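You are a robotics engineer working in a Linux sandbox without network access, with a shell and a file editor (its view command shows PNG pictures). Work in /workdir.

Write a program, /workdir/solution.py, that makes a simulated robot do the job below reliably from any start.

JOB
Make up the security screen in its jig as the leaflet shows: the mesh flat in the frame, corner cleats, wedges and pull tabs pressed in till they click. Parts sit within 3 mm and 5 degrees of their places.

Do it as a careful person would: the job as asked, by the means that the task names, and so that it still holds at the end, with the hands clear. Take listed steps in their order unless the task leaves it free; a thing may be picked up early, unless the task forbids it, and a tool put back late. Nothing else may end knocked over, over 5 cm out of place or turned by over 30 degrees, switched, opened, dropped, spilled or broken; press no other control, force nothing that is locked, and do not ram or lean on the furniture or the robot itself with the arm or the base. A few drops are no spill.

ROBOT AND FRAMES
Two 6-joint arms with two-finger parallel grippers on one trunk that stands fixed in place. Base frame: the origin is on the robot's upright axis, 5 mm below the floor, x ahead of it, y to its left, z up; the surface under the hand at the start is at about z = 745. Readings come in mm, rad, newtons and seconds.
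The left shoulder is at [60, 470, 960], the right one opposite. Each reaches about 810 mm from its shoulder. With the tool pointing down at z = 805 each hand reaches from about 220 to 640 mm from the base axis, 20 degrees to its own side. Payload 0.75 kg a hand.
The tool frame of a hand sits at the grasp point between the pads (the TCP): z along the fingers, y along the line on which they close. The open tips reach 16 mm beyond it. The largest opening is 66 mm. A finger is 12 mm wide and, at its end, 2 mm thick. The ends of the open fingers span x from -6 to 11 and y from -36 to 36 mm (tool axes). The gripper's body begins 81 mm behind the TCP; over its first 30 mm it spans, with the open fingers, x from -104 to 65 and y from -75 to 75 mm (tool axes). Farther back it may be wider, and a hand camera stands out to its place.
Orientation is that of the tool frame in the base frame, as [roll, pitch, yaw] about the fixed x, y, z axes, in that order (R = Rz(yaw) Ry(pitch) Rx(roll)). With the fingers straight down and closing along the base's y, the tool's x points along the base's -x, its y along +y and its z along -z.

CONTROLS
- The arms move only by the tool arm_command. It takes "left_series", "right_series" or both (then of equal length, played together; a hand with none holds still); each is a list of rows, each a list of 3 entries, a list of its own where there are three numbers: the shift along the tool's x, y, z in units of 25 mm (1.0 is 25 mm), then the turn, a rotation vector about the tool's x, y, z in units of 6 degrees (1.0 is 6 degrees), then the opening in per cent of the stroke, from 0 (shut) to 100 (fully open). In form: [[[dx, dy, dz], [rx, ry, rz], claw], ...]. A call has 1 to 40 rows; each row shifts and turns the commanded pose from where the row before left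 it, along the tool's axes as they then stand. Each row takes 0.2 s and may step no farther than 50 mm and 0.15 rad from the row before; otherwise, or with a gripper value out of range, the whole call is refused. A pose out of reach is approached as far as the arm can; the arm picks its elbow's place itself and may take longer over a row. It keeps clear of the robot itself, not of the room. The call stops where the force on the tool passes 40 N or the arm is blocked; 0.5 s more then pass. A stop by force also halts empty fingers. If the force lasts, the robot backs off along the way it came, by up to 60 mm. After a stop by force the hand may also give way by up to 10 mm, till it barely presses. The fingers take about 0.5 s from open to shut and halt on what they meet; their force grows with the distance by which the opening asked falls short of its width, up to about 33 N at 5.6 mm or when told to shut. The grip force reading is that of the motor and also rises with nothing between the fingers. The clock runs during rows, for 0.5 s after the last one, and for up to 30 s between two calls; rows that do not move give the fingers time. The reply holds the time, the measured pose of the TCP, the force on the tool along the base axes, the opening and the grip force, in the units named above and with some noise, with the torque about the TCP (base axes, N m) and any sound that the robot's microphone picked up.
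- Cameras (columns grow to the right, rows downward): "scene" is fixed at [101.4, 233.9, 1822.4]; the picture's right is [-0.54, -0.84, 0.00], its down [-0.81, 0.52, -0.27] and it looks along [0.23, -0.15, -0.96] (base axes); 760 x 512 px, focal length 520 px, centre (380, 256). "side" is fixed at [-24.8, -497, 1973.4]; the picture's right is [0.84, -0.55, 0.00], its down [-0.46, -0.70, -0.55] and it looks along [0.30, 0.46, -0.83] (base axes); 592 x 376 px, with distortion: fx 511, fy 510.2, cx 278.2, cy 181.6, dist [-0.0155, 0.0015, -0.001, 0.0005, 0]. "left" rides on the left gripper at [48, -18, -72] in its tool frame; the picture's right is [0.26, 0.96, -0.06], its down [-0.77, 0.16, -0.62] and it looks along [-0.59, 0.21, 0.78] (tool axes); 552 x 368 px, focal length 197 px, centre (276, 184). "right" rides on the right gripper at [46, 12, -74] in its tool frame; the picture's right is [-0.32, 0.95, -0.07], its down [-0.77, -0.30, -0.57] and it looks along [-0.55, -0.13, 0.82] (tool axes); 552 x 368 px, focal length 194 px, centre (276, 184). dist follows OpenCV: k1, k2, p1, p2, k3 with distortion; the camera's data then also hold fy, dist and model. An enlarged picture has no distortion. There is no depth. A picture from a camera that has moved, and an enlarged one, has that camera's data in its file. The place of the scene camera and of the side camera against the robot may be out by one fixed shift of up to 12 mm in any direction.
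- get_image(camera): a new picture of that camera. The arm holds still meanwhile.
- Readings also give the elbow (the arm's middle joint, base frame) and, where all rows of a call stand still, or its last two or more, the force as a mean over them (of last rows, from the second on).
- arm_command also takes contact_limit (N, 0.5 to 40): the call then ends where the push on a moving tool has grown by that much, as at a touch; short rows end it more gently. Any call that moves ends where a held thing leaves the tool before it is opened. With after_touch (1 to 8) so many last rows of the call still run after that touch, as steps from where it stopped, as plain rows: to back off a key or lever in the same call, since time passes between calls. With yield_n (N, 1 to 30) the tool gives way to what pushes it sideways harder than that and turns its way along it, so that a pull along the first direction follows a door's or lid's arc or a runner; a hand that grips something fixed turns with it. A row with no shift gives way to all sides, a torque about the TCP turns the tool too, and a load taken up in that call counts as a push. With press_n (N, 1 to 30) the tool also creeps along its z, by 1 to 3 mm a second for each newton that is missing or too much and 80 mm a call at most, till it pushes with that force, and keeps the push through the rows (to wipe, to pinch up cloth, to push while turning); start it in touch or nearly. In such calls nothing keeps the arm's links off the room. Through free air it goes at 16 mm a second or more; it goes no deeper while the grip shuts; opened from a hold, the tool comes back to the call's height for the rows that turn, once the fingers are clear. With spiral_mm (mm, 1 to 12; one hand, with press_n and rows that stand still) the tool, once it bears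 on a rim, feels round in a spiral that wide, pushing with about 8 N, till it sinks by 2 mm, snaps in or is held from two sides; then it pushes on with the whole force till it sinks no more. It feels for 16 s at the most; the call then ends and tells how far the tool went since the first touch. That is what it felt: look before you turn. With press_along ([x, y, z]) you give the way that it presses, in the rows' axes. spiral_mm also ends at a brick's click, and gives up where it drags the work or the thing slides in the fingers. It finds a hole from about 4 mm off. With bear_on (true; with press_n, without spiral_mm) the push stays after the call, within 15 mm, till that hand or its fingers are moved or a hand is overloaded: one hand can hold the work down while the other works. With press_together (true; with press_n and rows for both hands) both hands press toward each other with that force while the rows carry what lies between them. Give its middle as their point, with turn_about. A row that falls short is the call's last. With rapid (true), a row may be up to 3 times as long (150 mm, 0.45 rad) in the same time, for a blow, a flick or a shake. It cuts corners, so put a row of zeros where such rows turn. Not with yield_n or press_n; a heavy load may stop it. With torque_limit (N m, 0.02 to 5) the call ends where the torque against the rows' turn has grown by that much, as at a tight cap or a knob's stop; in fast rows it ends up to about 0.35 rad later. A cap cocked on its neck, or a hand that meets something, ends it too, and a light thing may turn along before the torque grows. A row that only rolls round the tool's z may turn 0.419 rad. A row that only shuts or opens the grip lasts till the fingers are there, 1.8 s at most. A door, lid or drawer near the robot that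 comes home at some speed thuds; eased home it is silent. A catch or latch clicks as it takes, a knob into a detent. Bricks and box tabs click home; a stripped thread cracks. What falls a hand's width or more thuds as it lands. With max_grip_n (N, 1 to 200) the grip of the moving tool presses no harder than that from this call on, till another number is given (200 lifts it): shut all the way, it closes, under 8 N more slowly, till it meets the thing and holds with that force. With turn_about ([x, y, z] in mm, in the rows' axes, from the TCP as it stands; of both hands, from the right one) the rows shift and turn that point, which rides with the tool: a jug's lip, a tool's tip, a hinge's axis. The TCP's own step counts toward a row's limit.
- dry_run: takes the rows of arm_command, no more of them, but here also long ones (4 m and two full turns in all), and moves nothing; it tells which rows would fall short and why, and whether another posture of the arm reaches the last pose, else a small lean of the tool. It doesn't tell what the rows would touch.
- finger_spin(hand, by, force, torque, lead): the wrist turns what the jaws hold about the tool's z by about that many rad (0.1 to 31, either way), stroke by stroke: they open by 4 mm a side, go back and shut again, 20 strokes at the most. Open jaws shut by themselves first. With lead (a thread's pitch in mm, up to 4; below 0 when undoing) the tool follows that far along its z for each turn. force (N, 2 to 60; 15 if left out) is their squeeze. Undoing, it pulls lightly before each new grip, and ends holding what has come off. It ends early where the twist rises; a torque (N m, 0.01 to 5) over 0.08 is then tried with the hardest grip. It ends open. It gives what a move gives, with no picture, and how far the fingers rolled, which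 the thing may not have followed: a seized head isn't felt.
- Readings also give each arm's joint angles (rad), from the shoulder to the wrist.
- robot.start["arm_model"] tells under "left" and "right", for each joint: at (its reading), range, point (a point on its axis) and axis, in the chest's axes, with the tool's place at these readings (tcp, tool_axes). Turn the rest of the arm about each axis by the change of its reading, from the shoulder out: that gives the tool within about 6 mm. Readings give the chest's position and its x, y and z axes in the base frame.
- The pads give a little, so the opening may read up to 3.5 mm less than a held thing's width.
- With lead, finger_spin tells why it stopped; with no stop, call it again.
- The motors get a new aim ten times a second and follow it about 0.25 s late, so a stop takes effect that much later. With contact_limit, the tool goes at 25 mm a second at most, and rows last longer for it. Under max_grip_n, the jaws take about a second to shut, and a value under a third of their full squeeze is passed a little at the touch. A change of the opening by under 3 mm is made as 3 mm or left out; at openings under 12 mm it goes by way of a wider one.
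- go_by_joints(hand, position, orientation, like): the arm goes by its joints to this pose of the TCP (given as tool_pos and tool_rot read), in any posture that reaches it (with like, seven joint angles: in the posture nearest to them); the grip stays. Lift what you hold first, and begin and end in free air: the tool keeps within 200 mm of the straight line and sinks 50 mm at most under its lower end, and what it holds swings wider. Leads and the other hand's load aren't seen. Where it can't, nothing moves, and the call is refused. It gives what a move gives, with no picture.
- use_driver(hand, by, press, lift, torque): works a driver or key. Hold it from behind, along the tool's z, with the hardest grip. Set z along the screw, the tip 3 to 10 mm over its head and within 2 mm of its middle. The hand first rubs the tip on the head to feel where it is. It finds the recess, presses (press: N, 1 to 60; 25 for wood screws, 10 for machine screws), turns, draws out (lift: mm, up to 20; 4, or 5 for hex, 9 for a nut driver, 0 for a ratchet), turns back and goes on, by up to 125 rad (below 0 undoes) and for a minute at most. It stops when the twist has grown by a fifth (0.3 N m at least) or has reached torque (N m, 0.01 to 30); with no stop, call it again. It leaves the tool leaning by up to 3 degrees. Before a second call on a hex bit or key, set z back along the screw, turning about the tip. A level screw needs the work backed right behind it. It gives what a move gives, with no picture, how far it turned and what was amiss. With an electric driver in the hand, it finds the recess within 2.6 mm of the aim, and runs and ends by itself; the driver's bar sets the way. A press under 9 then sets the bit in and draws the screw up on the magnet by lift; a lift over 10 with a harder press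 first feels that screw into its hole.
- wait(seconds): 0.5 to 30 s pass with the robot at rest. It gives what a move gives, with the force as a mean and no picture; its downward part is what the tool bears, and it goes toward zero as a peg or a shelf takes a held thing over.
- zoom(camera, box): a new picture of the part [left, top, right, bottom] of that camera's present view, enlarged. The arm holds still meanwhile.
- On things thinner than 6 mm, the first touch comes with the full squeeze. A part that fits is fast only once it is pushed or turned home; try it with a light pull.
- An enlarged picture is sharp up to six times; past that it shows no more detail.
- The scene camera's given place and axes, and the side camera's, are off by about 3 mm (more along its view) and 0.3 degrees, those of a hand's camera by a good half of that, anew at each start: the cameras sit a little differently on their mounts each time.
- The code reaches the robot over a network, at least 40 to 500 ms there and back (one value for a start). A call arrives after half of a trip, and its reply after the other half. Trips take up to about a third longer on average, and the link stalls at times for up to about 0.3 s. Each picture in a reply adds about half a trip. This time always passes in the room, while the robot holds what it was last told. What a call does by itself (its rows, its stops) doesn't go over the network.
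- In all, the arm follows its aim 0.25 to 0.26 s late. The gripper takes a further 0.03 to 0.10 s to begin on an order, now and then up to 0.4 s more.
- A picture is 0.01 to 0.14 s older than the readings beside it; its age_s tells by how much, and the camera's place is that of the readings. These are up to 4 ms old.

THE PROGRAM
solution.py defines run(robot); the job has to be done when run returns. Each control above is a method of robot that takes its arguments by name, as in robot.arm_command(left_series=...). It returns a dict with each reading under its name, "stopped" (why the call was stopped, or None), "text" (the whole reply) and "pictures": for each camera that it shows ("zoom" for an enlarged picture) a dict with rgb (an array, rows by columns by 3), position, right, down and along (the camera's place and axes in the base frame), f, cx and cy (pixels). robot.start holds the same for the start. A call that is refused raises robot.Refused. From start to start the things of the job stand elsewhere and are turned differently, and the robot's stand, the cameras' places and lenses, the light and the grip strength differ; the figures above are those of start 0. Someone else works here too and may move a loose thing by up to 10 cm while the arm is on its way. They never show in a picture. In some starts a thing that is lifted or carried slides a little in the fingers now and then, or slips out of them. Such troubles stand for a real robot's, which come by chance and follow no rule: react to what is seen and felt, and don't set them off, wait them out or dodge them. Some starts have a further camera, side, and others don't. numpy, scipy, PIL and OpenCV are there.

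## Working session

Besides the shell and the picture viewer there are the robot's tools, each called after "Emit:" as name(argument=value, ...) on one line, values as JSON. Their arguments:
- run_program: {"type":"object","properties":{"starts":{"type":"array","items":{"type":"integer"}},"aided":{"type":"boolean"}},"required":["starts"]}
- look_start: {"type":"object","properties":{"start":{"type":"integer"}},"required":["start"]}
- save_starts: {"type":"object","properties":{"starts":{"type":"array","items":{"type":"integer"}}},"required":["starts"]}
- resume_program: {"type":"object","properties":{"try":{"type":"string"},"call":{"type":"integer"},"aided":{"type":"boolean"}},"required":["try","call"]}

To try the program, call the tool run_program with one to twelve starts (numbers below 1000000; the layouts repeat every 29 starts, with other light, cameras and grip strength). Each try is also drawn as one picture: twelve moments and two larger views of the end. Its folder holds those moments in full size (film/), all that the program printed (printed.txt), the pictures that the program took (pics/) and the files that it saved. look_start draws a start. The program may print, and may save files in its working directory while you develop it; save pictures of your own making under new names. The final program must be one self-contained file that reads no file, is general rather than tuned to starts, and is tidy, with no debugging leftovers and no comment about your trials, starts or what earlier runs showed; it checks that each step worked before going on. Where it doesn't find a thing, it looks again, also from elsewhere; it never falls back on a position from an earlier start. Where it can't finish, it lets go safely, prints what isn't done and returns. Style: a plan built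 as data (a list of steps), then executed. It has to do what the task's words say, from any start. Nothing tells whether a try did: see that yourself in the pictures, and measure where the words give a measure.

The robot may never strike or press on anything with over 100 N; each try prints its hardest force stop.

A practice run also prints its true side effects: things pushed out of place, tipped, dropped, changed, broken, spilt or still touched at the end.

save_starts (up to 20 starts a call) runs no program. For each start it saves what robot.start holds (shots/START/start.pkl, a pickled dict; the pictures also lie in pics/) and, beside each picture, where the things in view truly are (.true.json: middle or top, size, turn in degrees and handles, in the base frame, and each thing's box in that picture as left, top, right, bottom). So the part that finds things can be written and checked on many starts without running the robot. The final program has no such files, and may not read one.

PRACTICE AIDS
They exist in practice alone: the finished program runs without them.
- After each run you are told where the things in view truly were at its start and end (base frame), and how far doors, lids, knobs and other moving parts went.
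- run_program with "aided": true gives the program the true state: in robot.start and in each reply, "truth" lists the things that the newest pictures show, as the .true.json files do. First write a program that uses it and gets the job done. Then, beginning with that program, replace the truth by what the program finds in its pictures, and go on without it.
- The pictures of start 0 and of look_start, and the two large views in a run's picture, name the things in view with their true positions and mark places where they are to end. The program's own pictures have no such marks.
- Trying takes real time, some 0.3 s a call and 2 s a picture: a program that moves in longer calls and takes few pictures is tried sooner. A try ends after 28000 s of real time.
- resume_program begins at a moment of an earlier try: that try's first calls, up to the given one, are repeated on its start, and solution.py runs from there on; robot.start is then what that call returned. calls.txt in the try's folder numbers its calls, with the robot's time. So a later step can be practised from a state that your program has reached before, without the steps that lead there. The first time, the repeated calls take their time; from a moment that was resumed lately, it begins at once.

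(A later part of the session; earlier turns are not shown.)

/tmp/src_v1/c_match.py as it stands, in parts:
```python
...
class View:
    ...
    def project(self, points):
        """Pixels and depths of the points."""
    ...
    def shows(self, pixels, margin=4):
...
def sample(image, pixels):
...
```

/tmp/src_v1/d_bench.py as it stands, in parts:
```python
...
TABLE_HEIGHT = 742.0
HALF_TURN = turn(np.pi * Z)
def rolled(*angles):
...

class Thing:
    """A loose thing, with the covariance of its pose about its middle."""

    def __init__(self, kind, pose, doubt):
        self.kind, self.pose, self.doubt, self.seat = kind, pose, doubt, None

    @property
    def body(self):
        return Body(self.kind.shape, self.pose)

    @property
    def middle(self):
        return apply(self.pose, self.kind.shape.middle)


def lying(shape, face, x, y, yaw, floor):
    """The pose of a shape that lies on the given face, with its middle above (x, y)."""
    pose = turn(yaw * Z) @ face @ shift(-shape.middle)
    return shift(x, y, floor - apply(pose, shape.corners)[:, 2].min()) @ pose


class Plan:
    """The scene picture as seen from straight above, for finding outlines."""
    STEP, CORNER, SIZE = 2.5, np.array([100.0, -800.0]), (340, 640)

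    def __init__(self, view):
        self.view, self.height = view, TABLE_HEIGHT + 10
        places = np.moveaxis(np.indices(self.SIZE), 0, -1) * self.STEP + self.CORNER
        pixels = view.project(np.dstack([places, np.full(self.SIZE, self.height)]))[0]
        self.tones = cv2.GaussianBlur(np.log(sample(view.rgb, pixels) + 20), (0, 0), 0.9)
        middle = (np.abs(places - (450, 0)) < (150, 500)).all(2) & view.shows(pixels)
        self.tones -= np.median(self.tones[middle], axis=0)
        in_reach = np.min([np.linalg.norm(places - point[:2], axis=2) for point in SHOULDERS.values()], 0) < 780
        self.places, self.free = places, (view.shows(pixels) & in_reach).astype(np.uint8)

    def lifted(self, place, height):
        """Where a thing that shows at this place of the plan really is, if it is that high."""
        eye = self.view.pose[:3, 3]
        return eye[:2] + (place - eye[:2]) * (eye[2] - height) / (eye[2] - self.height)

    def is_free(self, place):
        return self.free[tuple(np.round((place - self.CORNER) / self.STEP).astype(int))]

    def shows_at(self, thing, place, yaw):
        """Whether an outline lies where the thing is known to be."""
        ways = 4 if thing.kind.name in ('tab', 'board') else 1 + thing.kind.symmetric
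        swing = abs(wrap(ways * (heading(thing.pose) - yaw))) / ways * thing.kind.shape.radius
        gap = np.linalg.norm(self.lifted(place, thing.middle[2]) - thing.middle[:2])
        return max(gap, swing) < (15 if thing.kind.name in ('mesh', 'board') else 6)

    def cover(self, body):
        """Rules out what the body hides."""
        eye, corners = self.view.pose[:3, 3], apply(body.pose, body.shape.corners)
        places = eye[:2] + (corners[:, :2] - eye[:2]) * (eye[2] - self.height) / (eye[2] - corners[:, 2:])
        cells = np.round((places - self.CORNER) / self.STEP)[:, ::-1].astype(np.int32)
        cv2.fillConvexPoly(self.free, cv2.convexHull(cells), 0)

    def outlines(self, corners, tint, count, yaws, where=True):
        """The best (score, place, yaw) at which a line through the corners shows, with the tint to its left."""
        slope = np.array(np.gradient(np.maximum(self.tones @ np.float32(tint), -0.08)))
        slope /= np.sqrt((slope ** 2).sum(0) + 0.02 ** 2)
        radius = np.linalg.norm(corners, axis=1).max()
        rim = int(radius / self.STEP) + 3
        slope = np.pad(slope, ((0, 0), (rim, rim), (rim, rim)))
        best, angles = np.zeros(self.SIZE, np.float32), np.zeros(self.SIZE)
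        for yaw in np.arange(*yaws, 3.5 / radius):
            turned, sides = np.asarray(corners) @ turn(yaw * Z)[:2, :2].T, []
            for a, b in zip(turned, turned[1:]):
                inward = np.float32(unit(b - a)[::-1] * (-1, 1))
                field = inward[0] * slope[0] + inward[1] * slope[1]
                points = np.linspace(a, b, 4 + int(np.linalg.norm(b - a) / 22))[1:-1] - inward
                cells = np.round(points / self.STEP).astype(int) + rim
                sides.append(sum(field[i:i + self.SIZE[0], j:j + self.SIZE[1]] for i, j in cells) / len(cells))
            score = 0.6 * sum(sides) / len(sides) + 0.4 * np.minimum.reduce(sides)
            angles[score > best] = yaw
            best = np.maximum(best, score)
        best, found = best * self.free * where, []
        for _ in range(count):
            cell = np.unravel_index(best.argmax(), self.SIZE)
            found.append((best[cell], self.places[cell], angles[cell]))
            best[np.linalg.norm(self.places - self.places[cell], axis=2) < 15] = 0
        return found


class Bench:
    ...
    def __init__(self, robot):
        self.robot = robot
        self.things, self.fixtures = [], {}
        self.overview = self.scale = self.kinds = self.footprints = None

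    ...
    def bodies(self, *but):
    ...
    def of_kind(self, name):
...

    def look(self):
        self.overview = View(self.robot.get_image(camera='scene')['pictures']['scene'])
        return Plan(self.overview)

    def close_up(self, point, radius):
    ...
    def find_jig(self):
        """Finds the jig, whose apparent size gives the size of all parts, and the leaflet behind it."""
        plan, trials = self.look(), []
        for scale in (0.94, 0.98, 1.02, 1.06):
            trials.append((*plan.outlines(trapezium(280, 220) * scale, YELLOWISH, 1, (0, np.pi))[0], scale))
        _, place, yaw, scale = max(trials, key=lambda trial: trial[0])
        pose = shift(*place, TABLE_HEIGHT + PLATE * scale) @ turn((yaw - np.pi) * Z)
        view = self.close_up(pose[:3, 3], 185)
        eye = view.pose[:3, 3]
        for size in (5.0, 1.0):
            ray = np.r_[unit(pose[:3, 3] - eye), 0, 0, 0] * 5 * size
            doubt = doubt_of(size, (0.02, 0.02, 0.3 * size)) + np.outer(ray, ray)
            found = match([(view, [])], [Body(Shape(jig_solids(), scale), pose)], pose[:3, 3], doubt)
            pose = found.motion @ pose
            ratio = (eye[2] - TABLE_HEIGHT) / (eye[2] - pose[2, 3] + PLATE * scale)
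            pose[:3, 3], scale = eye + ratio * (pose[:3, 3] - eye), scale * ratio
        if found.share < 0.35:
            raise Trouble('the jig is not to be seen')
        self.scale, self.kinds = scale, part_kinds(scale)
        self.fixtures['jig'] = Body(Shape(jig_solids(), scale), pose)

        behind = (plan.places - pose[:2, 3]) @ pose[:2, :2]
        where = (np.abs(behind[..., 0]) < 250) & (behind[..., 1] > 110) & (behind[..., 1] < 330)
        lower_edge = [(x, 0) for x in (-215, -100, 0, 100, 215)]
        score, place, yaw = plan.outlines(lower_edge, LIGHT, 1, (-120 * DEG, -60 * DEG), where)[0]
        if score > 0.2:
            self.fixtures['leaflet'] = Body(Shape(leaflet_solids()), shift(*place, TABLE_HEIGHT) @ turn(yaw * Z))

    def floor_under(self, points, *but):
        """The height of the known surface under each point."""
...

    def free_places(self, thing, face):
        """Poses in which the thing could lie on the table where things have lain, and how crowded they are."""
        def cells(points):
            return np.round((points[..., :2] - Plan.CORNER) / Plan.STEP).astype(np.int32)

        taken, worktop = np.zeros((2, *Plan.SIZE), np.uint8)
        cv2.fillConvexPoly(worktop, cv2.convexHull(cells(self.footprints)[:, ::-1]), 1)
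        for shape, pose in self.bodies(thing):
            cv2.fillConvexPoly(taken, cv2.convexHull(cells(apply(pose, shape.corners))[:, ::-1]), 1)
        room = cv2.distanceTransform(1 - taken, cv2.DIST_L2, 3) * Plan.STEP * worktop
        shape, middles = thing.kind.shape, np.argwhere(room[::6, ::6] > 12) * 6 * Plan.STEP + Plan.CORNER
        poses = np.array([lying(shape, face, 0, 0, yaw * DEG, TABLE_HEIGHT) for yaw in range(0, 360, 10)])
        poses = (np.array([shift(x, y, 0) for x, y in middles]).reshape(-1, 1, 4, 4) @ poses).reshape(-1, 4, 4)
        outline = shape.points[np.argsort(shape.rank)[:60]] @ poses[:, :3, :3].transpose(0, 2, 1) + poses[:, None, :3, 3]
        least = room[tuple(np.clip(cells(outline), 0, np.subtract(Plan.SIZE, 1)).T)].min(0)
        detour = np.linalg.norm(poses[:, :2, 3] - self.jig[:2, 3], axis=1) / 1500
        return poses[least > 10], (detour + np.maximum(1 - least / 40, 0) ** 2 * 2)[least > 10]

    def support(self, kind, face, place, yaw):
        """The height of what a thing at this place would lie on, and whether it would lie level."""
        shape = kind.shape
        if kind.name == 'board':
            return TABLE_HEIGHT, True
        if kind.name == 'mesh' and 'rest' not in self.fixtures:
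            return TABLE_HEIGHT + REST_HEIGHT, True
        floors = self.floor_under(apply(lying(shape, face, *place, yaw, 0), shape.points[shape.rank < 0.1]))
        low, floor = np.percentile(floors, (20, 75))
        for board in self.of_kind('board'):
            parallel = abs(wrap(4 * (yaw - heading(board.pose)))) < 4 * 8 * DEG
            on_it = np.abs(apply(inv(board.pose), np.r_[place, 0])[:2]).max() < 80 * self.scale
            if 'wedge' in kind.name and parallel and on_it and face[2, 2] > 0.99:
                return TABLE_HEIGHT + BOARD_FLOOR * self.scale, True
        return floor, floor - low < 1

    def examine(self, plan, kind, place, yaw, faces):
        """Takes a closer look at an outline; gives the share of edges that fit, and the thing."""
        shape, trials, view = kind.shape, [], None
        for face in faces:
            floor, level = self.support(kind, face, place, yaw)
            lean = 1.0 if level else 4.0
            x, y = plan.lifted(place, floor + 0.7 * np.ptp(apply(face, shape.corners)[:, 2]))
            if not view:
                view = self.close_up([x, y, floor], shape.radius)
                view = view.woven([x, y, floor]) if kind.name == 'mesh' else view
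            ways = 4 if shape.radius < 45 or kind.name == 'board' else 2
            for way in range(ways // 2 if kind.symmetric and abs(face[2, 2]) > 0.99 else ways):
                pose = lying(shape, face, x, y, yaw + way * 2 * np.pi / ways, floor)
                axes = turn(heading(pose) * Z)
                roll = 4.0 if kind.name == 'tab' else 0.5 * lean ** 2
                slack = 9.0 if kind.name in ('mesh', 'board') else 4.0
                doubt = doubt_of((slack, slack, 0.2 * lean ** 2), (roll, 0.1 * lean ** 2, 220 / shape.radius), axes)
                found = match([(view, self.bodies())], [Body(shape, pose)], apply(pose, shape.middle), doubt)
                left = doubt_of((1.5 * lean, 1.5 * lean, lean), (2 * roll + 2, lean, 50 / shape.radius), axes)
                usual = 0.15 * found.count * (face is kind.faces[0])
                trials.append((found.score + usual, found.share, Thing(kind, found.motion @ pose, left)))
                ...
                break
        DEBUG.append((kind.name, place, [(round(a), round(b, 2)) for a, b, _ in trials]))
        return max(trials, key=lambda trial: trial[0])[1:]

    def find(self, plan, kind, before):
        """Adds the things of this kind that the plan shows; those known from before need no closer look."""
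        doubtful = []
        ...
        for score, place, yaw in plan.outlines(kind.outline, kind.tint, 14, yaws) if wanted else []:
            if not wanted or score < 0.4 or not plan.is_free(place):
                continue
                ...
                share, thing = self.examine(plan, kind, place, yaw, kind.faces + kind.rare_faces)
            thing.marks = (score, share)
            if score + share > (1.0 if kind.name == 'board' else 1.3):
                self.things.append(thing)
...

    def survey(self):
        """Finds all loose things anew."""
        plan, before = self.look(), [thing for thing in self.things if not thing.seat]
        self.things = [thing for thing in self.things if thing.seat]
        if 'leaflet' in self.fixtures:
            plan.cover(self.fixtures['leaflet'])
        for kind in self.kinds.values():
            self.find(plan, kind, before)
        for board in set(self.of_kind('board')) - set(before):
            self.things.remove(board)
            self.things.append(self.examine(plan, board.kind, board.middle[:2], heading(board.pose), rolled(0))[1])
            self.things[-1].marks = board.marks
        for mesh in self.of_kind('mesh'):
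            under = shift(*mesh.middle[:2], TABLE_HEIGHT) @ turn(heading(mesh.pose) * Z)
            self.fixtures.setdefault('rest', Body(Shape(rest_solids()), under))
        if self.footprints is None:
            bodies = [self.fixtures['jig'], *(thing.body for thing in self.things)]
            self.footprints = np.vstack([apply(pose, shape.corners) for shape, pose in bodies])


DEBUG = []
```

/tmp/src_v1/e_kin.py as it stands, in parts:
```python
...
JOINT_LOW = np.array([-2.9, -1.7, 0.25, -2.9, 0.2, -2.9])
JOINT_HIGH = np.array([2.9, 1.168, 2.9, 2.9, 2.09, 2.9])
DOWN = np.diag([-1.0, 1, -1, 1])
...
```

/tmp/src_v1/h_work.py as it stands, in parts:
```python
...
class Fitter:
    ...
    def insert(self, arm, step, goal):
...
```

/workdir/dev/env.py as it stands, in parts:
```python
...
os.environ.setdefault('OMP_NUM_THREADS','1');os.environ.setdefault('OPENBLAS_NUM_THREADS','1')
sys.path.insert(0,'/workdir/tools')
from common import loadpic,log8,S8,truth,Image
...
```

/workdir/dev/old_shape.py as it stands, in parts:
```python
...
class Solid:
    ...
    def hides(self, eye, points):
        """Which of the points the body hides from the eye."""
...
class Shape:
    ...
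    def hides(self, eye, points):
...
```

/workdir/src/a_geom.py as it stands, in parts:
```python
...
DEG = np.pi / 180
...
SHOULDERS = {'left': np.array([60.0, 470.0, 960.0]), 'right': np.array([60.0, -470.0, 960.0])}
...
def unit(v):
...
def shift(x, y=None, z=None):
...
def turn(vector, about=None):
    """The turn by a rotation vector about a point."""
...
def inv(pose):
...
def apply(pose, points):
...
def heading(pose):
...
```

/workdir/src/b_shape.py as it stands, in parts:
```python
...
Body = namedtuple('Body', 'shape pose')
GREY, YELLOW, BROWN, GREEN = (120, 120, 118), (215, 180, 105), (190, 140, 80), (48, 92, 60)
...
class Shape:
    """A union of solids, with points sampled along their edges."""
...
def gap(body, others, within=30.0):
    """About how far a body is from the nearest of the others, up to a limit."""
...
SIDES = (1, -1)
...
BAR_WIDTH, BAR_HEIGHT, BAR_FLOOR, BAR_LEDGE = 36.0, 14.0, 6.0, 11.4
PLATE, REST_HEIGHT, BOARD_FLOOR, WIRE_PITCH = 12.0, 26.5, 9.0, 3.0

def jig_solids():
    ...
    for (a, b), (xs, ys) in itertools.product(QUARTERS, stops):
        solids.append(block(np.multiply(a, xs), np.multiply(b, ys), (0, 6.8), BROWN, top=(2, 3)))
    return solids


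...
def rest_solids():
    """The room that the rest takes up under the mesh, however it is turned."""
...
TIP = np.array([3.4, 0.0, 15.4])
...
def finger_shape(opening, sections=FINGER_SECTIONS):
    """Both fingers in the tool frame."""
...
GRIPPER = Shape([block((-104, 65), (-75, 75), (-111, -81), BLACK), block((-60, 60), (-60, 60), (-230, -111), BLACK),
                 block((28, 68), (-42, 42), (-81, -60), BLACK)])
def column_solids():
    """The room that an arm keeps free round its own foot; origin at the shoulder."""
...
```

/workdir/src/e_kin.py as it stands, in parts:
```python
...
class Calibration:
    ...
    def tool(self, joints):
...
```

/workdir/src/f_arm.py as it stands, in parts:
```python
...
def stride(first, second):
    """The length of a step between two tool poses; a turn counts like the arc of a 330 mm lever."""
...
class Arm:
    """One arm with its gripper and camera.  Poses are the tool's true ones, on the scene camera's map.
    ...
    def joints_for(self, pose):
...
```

```bash
cd /workdir && cat > tools/ed.py <<'E'
def sub(f,a,b):
    f='/workdir/src/'+f if '/' not in f else f
    s=open(f).read(); assert s.count(a)==1,(f,s.count(a),a); open(f,'w').write(s.replace(a,b))
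def between(f,a,b,new):
    f='/workdir/src/'+f if '/' not in f else f
    s=open(f).read(); assert s.count(a)==1,(f,s.count(a),a); i=s.index(a); j=s.index(b,i+1) if b else len(s); open(f,'w').write(s[:i]+new+s[j:])
E
python3 - <<'E'
import sys; sys.path.insert(0,'/workdir/tools')
from ed import *
f='d_bench.py'
between(f,'class Thing:','def lying(','''class Thing:
    """A loose thing, with the covariance of its pose about its middle."""

    def __init__(self, kind, pose, doubt):
        self.kind, self.pose, self.doubt = kind, pose, doubt
        self.clicked = self.seated = False

    @property
    def body(self):
        return Body(self.kind.shape, self.pose)

    @property
    def middle(self):
        return apply(self.pose, self.kind.shape.middle)


def corners_of(body):
    return apply(body.pose, body.shape.corners)


''')
between(f,'class Plan:','    def lifted(','''class Plan:
    """A picture as seen from straight above, for finding outlines."""
    STEP, CORNER, SIZE = 2.5, np.array([100.0, -800.0]), (340, 640)
    PLACES = np.moveaxis(np.indices(SIZE), 0, -1) * STEP + CORNER

    def __init__(self, view):
        self.view, self.height = view, TABLE_HEIGHT + 10
        pixels = view.project(np.dstack([self.PLACES, np.full(self.SIZE, self.height)]))[0]
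        shown, outward = view.shows(pixels), (np.abs(self.PLACES - (450, 0)) / (150, 500)).max(2)
        self.tones = cv2.GaussianBlur(np.log(sample(view.rgb, pixels) + 20), (0, 0), 0.9)
        self.tones -= np.median(self.tones[shown & (outward < max(1, np.percentile(outward[shown], 10)))], axis=0)
        reach = np.min([np.linalg.norm(self.PLACES - point[:2], axis=2) for point in SHOULDERS.values()], 0)
        self.free = shown & (reach < 780)

    @classmethod
    def cells(cls, points):
        return np.round((points[..., :2] - cls.CORNER) / cls.STEP).astype(np.int32)

    @classmethod
    def area(cls, points):
        """The cells within the hull of the points."""
        mask = np.zeros(cls.SIZE, np.uint8)
        return cv2.fillConvexPoly(mask, cv2.convexHull(cls.cells(points)[:, ::-1]), 1).astype(bool)

    @classmethod
    def read(cls, grid, points):
        return grid[tuple(np.moveaxis(np.clip(cls.cells(points), 0, np.subtract(cls.SIZE, 1)), -1, 0))]

''')
between(f,'    def is_free(','    def shows_at(','')
between(f,'    def cover(','    def outlines(','''    def cover(self, body):
        """Rules out what the body hides."""
        eye, corners = self.view.pose[:3, 3], corners_of(body)
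        stretch = (eye[2] - self.height) / np.maximum(eye[2] - corners[:, 2:], 20)
        self.free &= ~self.area(eye + (corners - eye) * stretch)

''')
s=open('src/'+f).read()
s=s.replace('self.places','self.PLACES').replace('plan.places','plan.PLACES').replace('plan.is_free(place)','plan.read(plan.free, place)')
s=s.replace("        DEBUG.append((kind.name, place, [(round(a), round(b, 2)) for a, b, _ in trials]))\n","").replace("            thing.marks = (score, share)\n","").replace("            self.things[-1].marks = board.marks\n","").replace("DEBUG = []\n","").replace("DEBUG = []","")
open('src/'+f,'w').write(s)
sub(f,'''        self.things, self.fixtures = [], {}
''','''        self.things = []
        self.fixtures = {side: Body(Shape(column_solids()), shift(point)) for side, point in SHOULDERS.items()}
''')
sub(f,'''    def look(self):
''','''    def on_jig(self, thing):
        return (np.abs(apply(inv(self.jig), thing.middle)) < self.fixtures['jig'].shape.high)[:2].all()

    def look(self):
''')
between(f,'    def free_places(','    def support(','''    def free_places(self, thing, face):
        """Poses in which the thing could lie firmly on the table or on the work, and how awkward they are."""
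        shape, jig = thing.kind.shape, self.fixtures['jig']
        worktop, work, heights = Plan.area(self.footprints), Plan.area(corners_of(jig)), np.full(Plan.SIZE, TABLE_HEIGHT)
        heights[work] = self.floor_under(Plan.PLACES[work], thing)
        for body in self.bodies(thing, *(other for other in self.things if other.seated)):
            if body is not jig:
                heights[Plan.area(corners_of(body))] = np.inf
        points = shape.points[np.argsort(shape.rank)[:60]]
        spread = apply(lying(shape, face, 0, 0, 0, 0), points)[:, :2]
        ends = np.c_[spread > 0.4 * spread.max(0), spread < 0.4 * spread.min(0)]
        found = []
        for level in (0, PLATE, PLATE + STOP_HEIGHT, PLATE + BAR_HEIGHT):
            floor = TABLE_HEIGHT + level * self.scale
            room = cv2.distanceTransform(np.uint8(heights < floor + 1), cv2.DIST_L2, 3) * Plan.STEP * worktop
            middles = Plan.PLACES[::6, ::6][((room > 10) & (work | (level == 0)))[::6, ::6]]
            poses = np.array([lying(shape, face, 0, 0, yaw * DEG, floor) for yaw in range(0, 360, 10)])
            poses = (np.array([shift(x, y, 0) for x, y in middles]).reshape(-1, 1, 4, 4) @ poses).reshape(-1, 4, 4)
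            outline = points @ poses[:, :2, :3].transpose(0, 2, 1) + poses[:, None, :2, 3]
            least, borne = Plan.read(room, outline).min(1), Plan.read(heights, outline) > floor - 1
            costs = (np.linalg.norm(poses[:, :2, 3] - self.jig[:2, 3], axis=1) / 1500 + 0.5 * (level > 0)
                     + 2 * np.maximum(1 - least / 40, 0) ** 2 + 0.8 * (1 - borne.mean(1)))
            firm = (least > 8) & (borne @ ends).all(1)
            found.append((poses[firm], costs[firm]))
        return (np.concatenate(column) for column in zip(*found))

''')
sub(f,"view = self.close_up([x, y, floor], shape.radius)\n","view = self.close_up([x, y, floor], shape.radius) if plan.view is self.overview else plan.view\n")
between(f,'    def survey(',None,'''    def survey(self):
        """Finds all loose things anew, but for those on the jig, which the hands have seen better."""
        plan, before = self.look(), self.things
        self.things = [thing for thing in before if self.on_jig(thing)]
        if 'leaflet' in self.fixtures:
            plan.cover(self.fixtures['leaflet'])
        for kind in self.kinds.values():
            self.find(plan, kind, before)
        for board in set(self.of_kind('board')) - set(before):
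            self.things.remove(board)
            self.things.append(self.examine(plan, board.kind, board.middle[:2], heading(board.pose), rolled(0))[1])
        for mesh in self.of_kind('mesh'):
            under = shift(*mesh.middle[:2], TABLE_HEIGHT) @ turn(heading(mesh.pose) * Z)
            self.fixtures.setdefault('rest', Body(Shape(rest_solids()), under))
        if self.footprints is None:
            self.footprints = np.vstack([corners_of(self.fixtures['jig']), *(corners_of(t.body) for t in self.things)])


''')
sub('b_shape.py',"PLATE, REST_HEIGHT, BOARD_FLOOR, WIRE_PITCH = 12.0, 26.5, 9.0, 3.0","PLATE, STOP_HEIGHT, REST_HEIGHT, BOARD_FLOOR, WIRE_PITCH = 12.0, 6.8, 26.5, 9.0, 3.0")
sub('b_shape.py',"(0, 6.8), BROWN","(0, STOP_HEIGHT), BROWN")
E
cat > src/g_plan.py <<'E'
# ---------------------------------------------------------------- choosing grips, ways and resting places

# pose: of the tool in the part's frame; opening: before the fingers shut; depth: of the fingertips below the top.
Grip = namedtuple('Grip', 'pose width opening depth cost')
Hold = namedtuple('Hold', 'cost arm grip pose')
Move = namedtuple('Move', 'cost arm thing grip goal manner')
LEANS = (0, 10, -10, 20, -20, 28, -28, 35, -35, 41, -41, 46, -46)
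RELEASE_ROOM, RELAY_COST = 7.0, 2.0
BITE, LOOSE, STEEP, SLOPE = 14.0, 17.0, 40 * DEG, 17 * DEG


def pinches(spots, width, depth, rolls=(0,), yaw=0.0, leans=LEANS, room=11.0, spare=0.0):
    """Grips across a part; a spot is the point between the fingertips, at their least height, with its cost."""
    grips = []
    for (*spot, cost), lean, roll, flip in itertools.product(spots, leans, rolls, (0, np.pi)):
        rise = max(width / 2 * np.sin(abs(roll) * DEG), spare) + 5 * np.sin(abs(lean) * DEG)
        pose = (shift(spot + rise * Z) @ turn(yaw * Z) @ turn(roll * DEG * X) @ turn(lean * DEG * Y)
                @ turn(flip * Z) @ DOWN @ shift(-TIP))
        camera_low = max(0, -pose[2, 0])
        grips.append(Grip(pose, width, width + room, depth,
                          cost + (lean / 45) ** 2 + 2 * camera_low ** 2 + abs(roll) / 6))
    return grips


def spots_along(offsets, y, z, lever):
    return [(way * x, y, z, (x / lever) ** 2) for x in offsets for way in SIDES[:1 + bool(x)]]


@functools.lru_cache(maxsize=None)
def upright_grips(name, scale):
    """The grips on a part that stands as it does in the screen."""
    if 'bar' in name:
        offsets = scale * np.array((0, 20, 38, 52, 66) if 'long' in name else (0, 14, 30, 46))
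        return pinches(spots_along(offsets, BAR_WIDTH / 2 * scale, 2.0, 42), BAR_WIDTH * scale, 12 * scale,
                       (0, 6, -6, 11, -11))
    rolls = (0, 7, -7, 14, -14)
    if 'wedge' in name:
        offsets = scale * np.array((0, 25, 50, 70, 90) if 'long' in name else (0, 22, 45))
        return pinches(spots_along(offsets, 0, 6.8 * scale, 70), 16 * scale, 8 * scale, rolls, spare=2.0)
    if name == 'cleat':
        spots = [(x * scale, 7.75 * scale, 7.6 * scale, ((x - 22) / 25) ** 2) for x in (25, 33, 41)]
        return [grip for legs, yaw in ((spots, 0), ([(y, x, z, cost) for x, y, z, cost in spots], np.pi / 2))
                for grip in pinches(legs, 15 * scale, 8 * scale, rolls, yaw, spare=2.0)]
    return [grip for width, yaw, cost in ((7, 0, 0), (26, np.pi / 2, 0.3))
            for grip in pinches([(0, 0, 16 * scale, cost)], width * scale, 13 * scale, rolls, yaw)]


def toppled_grips(thing, scale):
    """For a thing that lies on another face: that face, grips to carry it, grips to roll it on, and the next face."""
    roll = np.arctan2(thing.pose[2, 1], thing.pose[2, 2]) / DEG
    if thing.kind.name == 'tab':
        faces, spots = (90, 0), [(0, -4.7 * scale, 1.5, 0)]
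        sets = [pinches(spots, 26 * scale, 13 * scale, yaw=np.pi / 2, leans=leans, room=14)
                for leans in ((0, 15, -15, -30), (-33, -38, -42, -46))]
    elif 'wedge' in thing.kind.name:
        # The faces before and after, the width, and the tool's roll for rolling on.
        *faces, width, tilt = min(((49, 0, 17, 35), (90, 49, 15, 12), (180, 100, 16, 35)), key=lambda r: abs(r[0] - roll))
        spots = spots_along(scale * np.array((0, 25, 45)), 0, 1.8, 70)
        sets = [pinches(spots, width * scale, 15 * scale, (0, 8, -8)),
                pinches(spots, width * scale, 15 * scale, (tilt,), leans=LEANS[:5], room=7)]
    else:
        faces, sets = (roll, 0), [[], []]
    before, after = rolled(*faces)
    frame = inv(lying(thing.kind.shape, before, 0, 0, 0, 0))
    return before, *([grip._replace(pose=frame @ grip.pose) for grip in grips] for grips in sets), after


def top_spots(kind):
    """Where the fingertips may press on a part, with the costs."""
    x, y, z = kind.shape.high
    if kind.name == 'cleat':
        return [(x * a, y * b, z, 0) for a, b in ((0.18, 0.18), (0.6, 0.16), (0.16, 0.6))]
    if kind.name == 'mesh':
        return [(a, b, z, (a * a + b * b) / 50 ** 2) for a in (0, 25, -25, 50, -50) for b in (0, 20, -20)]
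    offsets = [0] if kind.name == 'tab' else x * np.array((0, 0.35, 0.7))
    return spots_along(offsets, kind.shape.middle[1], z, 70)


def touches(spots, opening=0.0):
    """Ways to set the lowest corners of the fingertips down on the spots."""
    grips = [grip for yaw in range(0, 180, 20) for grip in pinches(spots, 0.0, 0.0, yaw=yaw * DEG, room=opening)]
    return [grip._replace(pose=shift(5 * np.sign(grip.pose[2, 0].round(3)) * grip.pose[:3, 0] * (1, 1, 0)) @ grip.pose)
            for grip in grips]


def sheet_grips(shape):
    """Grips on the faces of the mesh, where it juts out farthest from its rest."""
    (x, y, z), grips = shape.high, []
    spots = [(x, y * share, 180) for share in (0, 0.4, -0.4, 0.8, -0.8)] + [(x * way, y, 270) for way in (0.85, -0.85)]
    for (*spot, inward), swing, flip, way in itertools.product(spots, (0, 18, -18, 35, -35, 50, -50), SIDES, (0, np.pi)):
        pose = (turn(way * Z) @ shift(*spot, z / 2) @ turn((inward + swing) * DEG * Z) @ turn(np.pi / 2 * Y)
                @ turn(flip * np.pi / 2 * Z) @ shift(BITE * Z - TIP))
        if (np.abs(apply(pose, TIP)[:2]) < (x - 7, y - 7)).all():
            grips.append(Grip(pose, z, 2 * LOOSE, 0.0, (inv(pose)[0, 3] / 60) ** 2 + (swing / 70) ** 2))
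    return grips


def sheet_path(body, grip, in_frame):
    """Tool poses from outside a lying sheet's edge to where the lower finger has tilted the sheet into the grip.

    The gripper is too broad to lie level this near the table, so it starts steeply and flattens as the edge rises.
    """
    flat = body.pose @ grip.pose
    edge, way = apply(flat, TIP - BITE * Z), unit(flat[:3, 2] * (1, 1, 0))
    beyond, axis = (corners_of(body) - edge) @ way, np.cross(Z, way)
    lever, lift = (beyond.max(), 13.0) if in_frame else (beyond.mean() + 45, 0.0)
    path = [shift((1 - share) * lift * Z) @ turn(share * SLOPE * axis, edge + lever * way)
            @ turn((1 - share) * STEEP * axis, edge) @ shift((LOOSE - grip.width) / 2 * Z) @ flat
            for share in np.linspace(0, 1, 4)]
    return [shift(-28 * way) @ path[0], *path]


def strain(arm, poses):
    """How awkward these tool poses are for the arm; infinite out of its reach."""
    joints = arm.calibration.joints(poses)
    room = np.minimum(joints - JOINT_LOW, JOINT_HIGH - joints) / (0.4, 0.17, 0.45, 1.4, 0.25, 0.6)
    return np.where((room > 0.1).all(-1), 1.5 * (np.maximum(1 - room, 0) ** 2).sum(-1), np.inf)


def hand_fits(pose, opening, obstacles):
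    """Whether the fingers and the gripper keep clear of the table and the obstacles."""
    parts = ((Body(GRIPPER, pose), 6.0), (Body(finger_shape(round(opening)), pose), -1.0))
    return (all(corners_of(body)[:, 2].min() > TABLE_HEIGHT + least for body, least in parts)
            and all(gap(body, obstacles, 8.0) > least for body, least in parts))


def alike(kind, pose):
    """The poses that look the same as this one."""
    return [pose, pose @ HALF_TURN][:1 + kind.symmetric]


def cheapest(options):
    return min(filter(None, options), key=lambda option: option.cost, default=None)


def holds(arms, poses, grips, obstacles, room=1.0):
    """Yields the ways to hold a thing that has one of the poses, best first, with this much more opening."""
    found, table = [], np.array([grip.pose for grip in grips])
    for arm, pose in itertools.product(arms, poses) if grips else ():
        found += [Hold(cost + grip.cost, arm, grip, pose) for cost, grip in zip(strain(arm, pose @ table), grips)]
    for hold in sorted(found, key=lambda hold: hold.cost)[:400]:
        if hold.cost < np.inf and hand_fits(hold.pose @ hold.grip.pose, hold.grip.opening + room, obstacles):
            yield hold


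def direct(bench, arm, thing, grips, seat):
    """The best move with which the arm takes the thing straight to its seat."""
    obstacles = bench.bodies(thing)
    costs = strain(arm, thing.pose @ np.array([grip.pose for grip in grips]))
    grips = [grip._replace(cost=grip.cost + cost / 2) for grip, cost in zip(grips, costs) if cost < np.inf]
    return next((Move(cost, arm, thing, grip, goal, 'seat')
                 for cost, _, grip, goal in holds([arm], alike(thing.kind, seat), grips, obstacles, -4.0)
                 if hand_fits(thing.pose @ grip.pose, grip.opening + 1, obstacles)), None)


def relay(bench, arms, thing, grips, face, later):
    """The best move that lays the thing down on the face, such that one of the later holds can take it there."""
    obstacles = bench.bodies(thing)
    first = list(itertools.islice(holds(arms, [thing.pose], grips, obstacles), 240))
    first = first[:20] + first[20::5]
    places, crowding = bench.free_places(thing, face) if first and later else ([], [])
    if not len(places):
        return None
    costs = [np.array([hold.cost + strain(hold.arm, places @ hold.grip.pose) / 2 for hold in group])
             for group in (first, later)]
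    bounds, best = crowding + costs[0].min(0) + costs[1].min(0), None

    def fitting(group, column, place):
        order = [k for k in np.argsort(column)[:8] if column[k] < np.inf]
        return next(((column[k], group[k]) for k in order
                     if hand_fits(place @ group[k].grip.pose, group[k].grip.opening + 3, obstacles)), (np.inf, None))

    for k in np.argsort(bounds)[:600]:
        if bounds[k] + RELAY_COST + 0.2 > (best.cost if best else 1e9):
            break
        (cost, hold), (more, _) = (fitting(group, table[:, k], places[k]) for group, table in zip((first, later), costs))
        cost += more + crowding[k] + RELAY_COST
        if cost < (best.cost if best else np.inf):
            best = Move(cost, hold.arm, thing, hold.grip, places[k], 'relay')
    return best


def haul(bench, arms, thing, grips):
    """The best move that drags the thing by its top to where it is easier to take."""
    obstacles, shape = bench.bodies(thing), thing.kind.shape
    hold = next(holds(arms, [thing.pose], touches(top_spots(thing.kind)), obstacles), None)
    fixed = bench.bodies(*(other for other in bench.things if not other.seated and other.kind.name not in ('board', 'mesh')))
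    moves = []
    for angle in range(0, 360, 30) if hold else ():
        way, cost = turn(angle * DEG * Z)[:3, 0], hold.cost + 2 * RELAY_COST
        for length in range(15, 100, 15):
            goal = shift(length * way) @ thing.pose
            if gap(Body(shape, shift(3 * Z) @ goal), fixed) < 2 or strain(hold.arm, goal @ hold.grip.pose) == np.inf:
                break
            cost += 0.1 + 4 * (gap(Body(shape, shift(3 * Z) @ goal), obstacles) < 2)
            if length % 30 == 0:
                later = next(holds([hold.arm], [goal], grips[::3], obstacles, 5.0), None)
                far = 15 + np.linalg.norm((goal[:3, 3] - SHOULDERS[hold.arm.side])[:2]) / 30
                moves.append(Move(cost + (later.cost if later else far), hold.arm, thing, hold.grip, goal, 'haul'))
    return cheapest(moves)


def part_move(bench, arms, things, seat, shunned):
    """The best move that takes one of the things to the seat, or nearer to that; None if there is none."""
    def wary(grips):
        return [grip._replace(cost=grip.cost + sum(stride(grip.pose, bad) < 90 for bad in shunned)) for grip in grips]

    def options(thing):
        """Yields the thing's moves, the more roundabout ones later."""
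        if thing.pose[2, 2] > 0.85:
            yield cheapest(direct(bench, arm, thing, grips, seat) for arm in arms)
            yield relay(bench, arms, thing, grips, np.eye(4), seating)
            yield haul(bench, arms, thing, grips)
            return
        thing.pose = max(alike(kind, thing.pose), key=lambda pose: pose[2, 1])
        face, carrying, rolling, next_face = toppled_grips(thing, bench.scale)
        last_roll = rolling and next_face[2, 2] > 0.9
        later = [Hold(grip.cost + RELAY_COST, arm, grip, None) for arm in arms for grip in rolling]
        yield cheapest(direct(bench, arm, thing, wary(rolling), seat) for arm in arms if last_roll)
        yield relay(bench, arms, thing, wary(rolling), next_face, seating if last_roll else later)
        yield None if moves else relay(bench, arms, thing, wary(carrying), face, later)

    kind, moves = things[0].kind, []
    grips = wary(upright_grips(kind.name, bench.scale))
    seating = list(itertools.islice(holds(arms, alike(kind, seat), grips, bench.bodies(*things), -4.0), 120))
    seating = seating[:20] + seating[20::5]
    for detours, found in enumerate(zip(*map(options, things)), 1):
        moves += filter(None, found)
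        if moves and seating and cheapest(moves).cost < seating[0].cost + detours * (RELAY_COST + 0.8):
            break
    return cheapest(moves)


def sheet_move(bench, arms, things, seat, shunned):
    """The best move that takes the mesh to its seat; None if there is none."""
    (thing,), found = things, []
    shape = thing.kind.shape
    for grip, goal in itertools.product(sheet_grips(shape), alike(thing.kind, seat)):
        paths = np.array([sheet_path(thing.body, grip, False), sheet_path(Body(shape, goal), grip, True)])
        cost = grip.cost + sum(stride(grip.pose, bad) < 90 for bad in shunned)
        found += [(Move(cost + strain(arm, paths.reshape(-1, 4, 4)).max(), arm, thing, grip, goal, 'spread'), paths)
                  for arm in arms]
    for move, paths in sorted(found, key=lambda pair: pair[0].cost):
        if move.cost < np.inf and all(hand_fits(pose, opening, bench.bodies(thing))
                                      for path, opening in zip(paths, (2 * LOOSE, LOOSE)) for pose in path):
            return move
    return None


def viewpoint(arm, point, height):
    """A tool pose this high above the point from which the hand's camera sees it."""
    x, y = (point - SHOULDERS[arm.side])[:2]
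    out = np.clip(np.hypot(x, y) + 20, 250, 600)
    return (shift(*SHOULDERS[arm.side][:2], point[2] + height) @ turn(np.arctan2(y, x) * Z) @ shift(out * X)
            @ turn(-max(out - 520, 0) / 400 * Y) @ DOWN)


def route(arm, goal, obstacles):
    """The lowest way through the air to above the goal, as legs for the arm."""
    carried = [Body(GRIPPER, np.eye(4)), Body(finger_shape(round(max(arm.width, arm.opening))), np.eye(4))]
    carried += [Body(arm.load.kind.shape, arm.load_in_tool)] if arm.load else []

    def lowest(pose):
        return min(apply(pose, corners_of(body))[:, 2].min() for body in carried) - TABLE_HEIGHT

    def room(pose):
        return min(lowest(pose) - 15, *(gap(Body(shape, pose @ place), obstacles) for shape, place in carried))

    trials = []
    for drawn_in, height in itertools.product((0, 0.25, 0.5), (55, 85, 130)):
        up, over = (arm.joints_for(shift(max(height - lowest(pose), 0) * Z) @ pose) for pose in (arm.pose, goal))
        middle = np.clip((up + over) / 2 + drawn_in * np.array([0, -0.6, 1, 0, -0.4, 0]), JOINT_LOW, JOINT_HIGH)
        samples = np.vstack([np.linspace(up, middle, 8), np.linspace(middle, over, 8)[1:]])
        trials.append((min(room(arm.calibration.tool(joints)) for joints in samples), up, middle, over))
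        if trials[-1][0] > 15:
            break
    _, up, middle, over = max(trials, key=lambda trial: trial[0])
    return [(up, Arm.BRISK), (middle, Arm.FAST), (over, Arm.FAST)]


E
```

```text
(no output)
```

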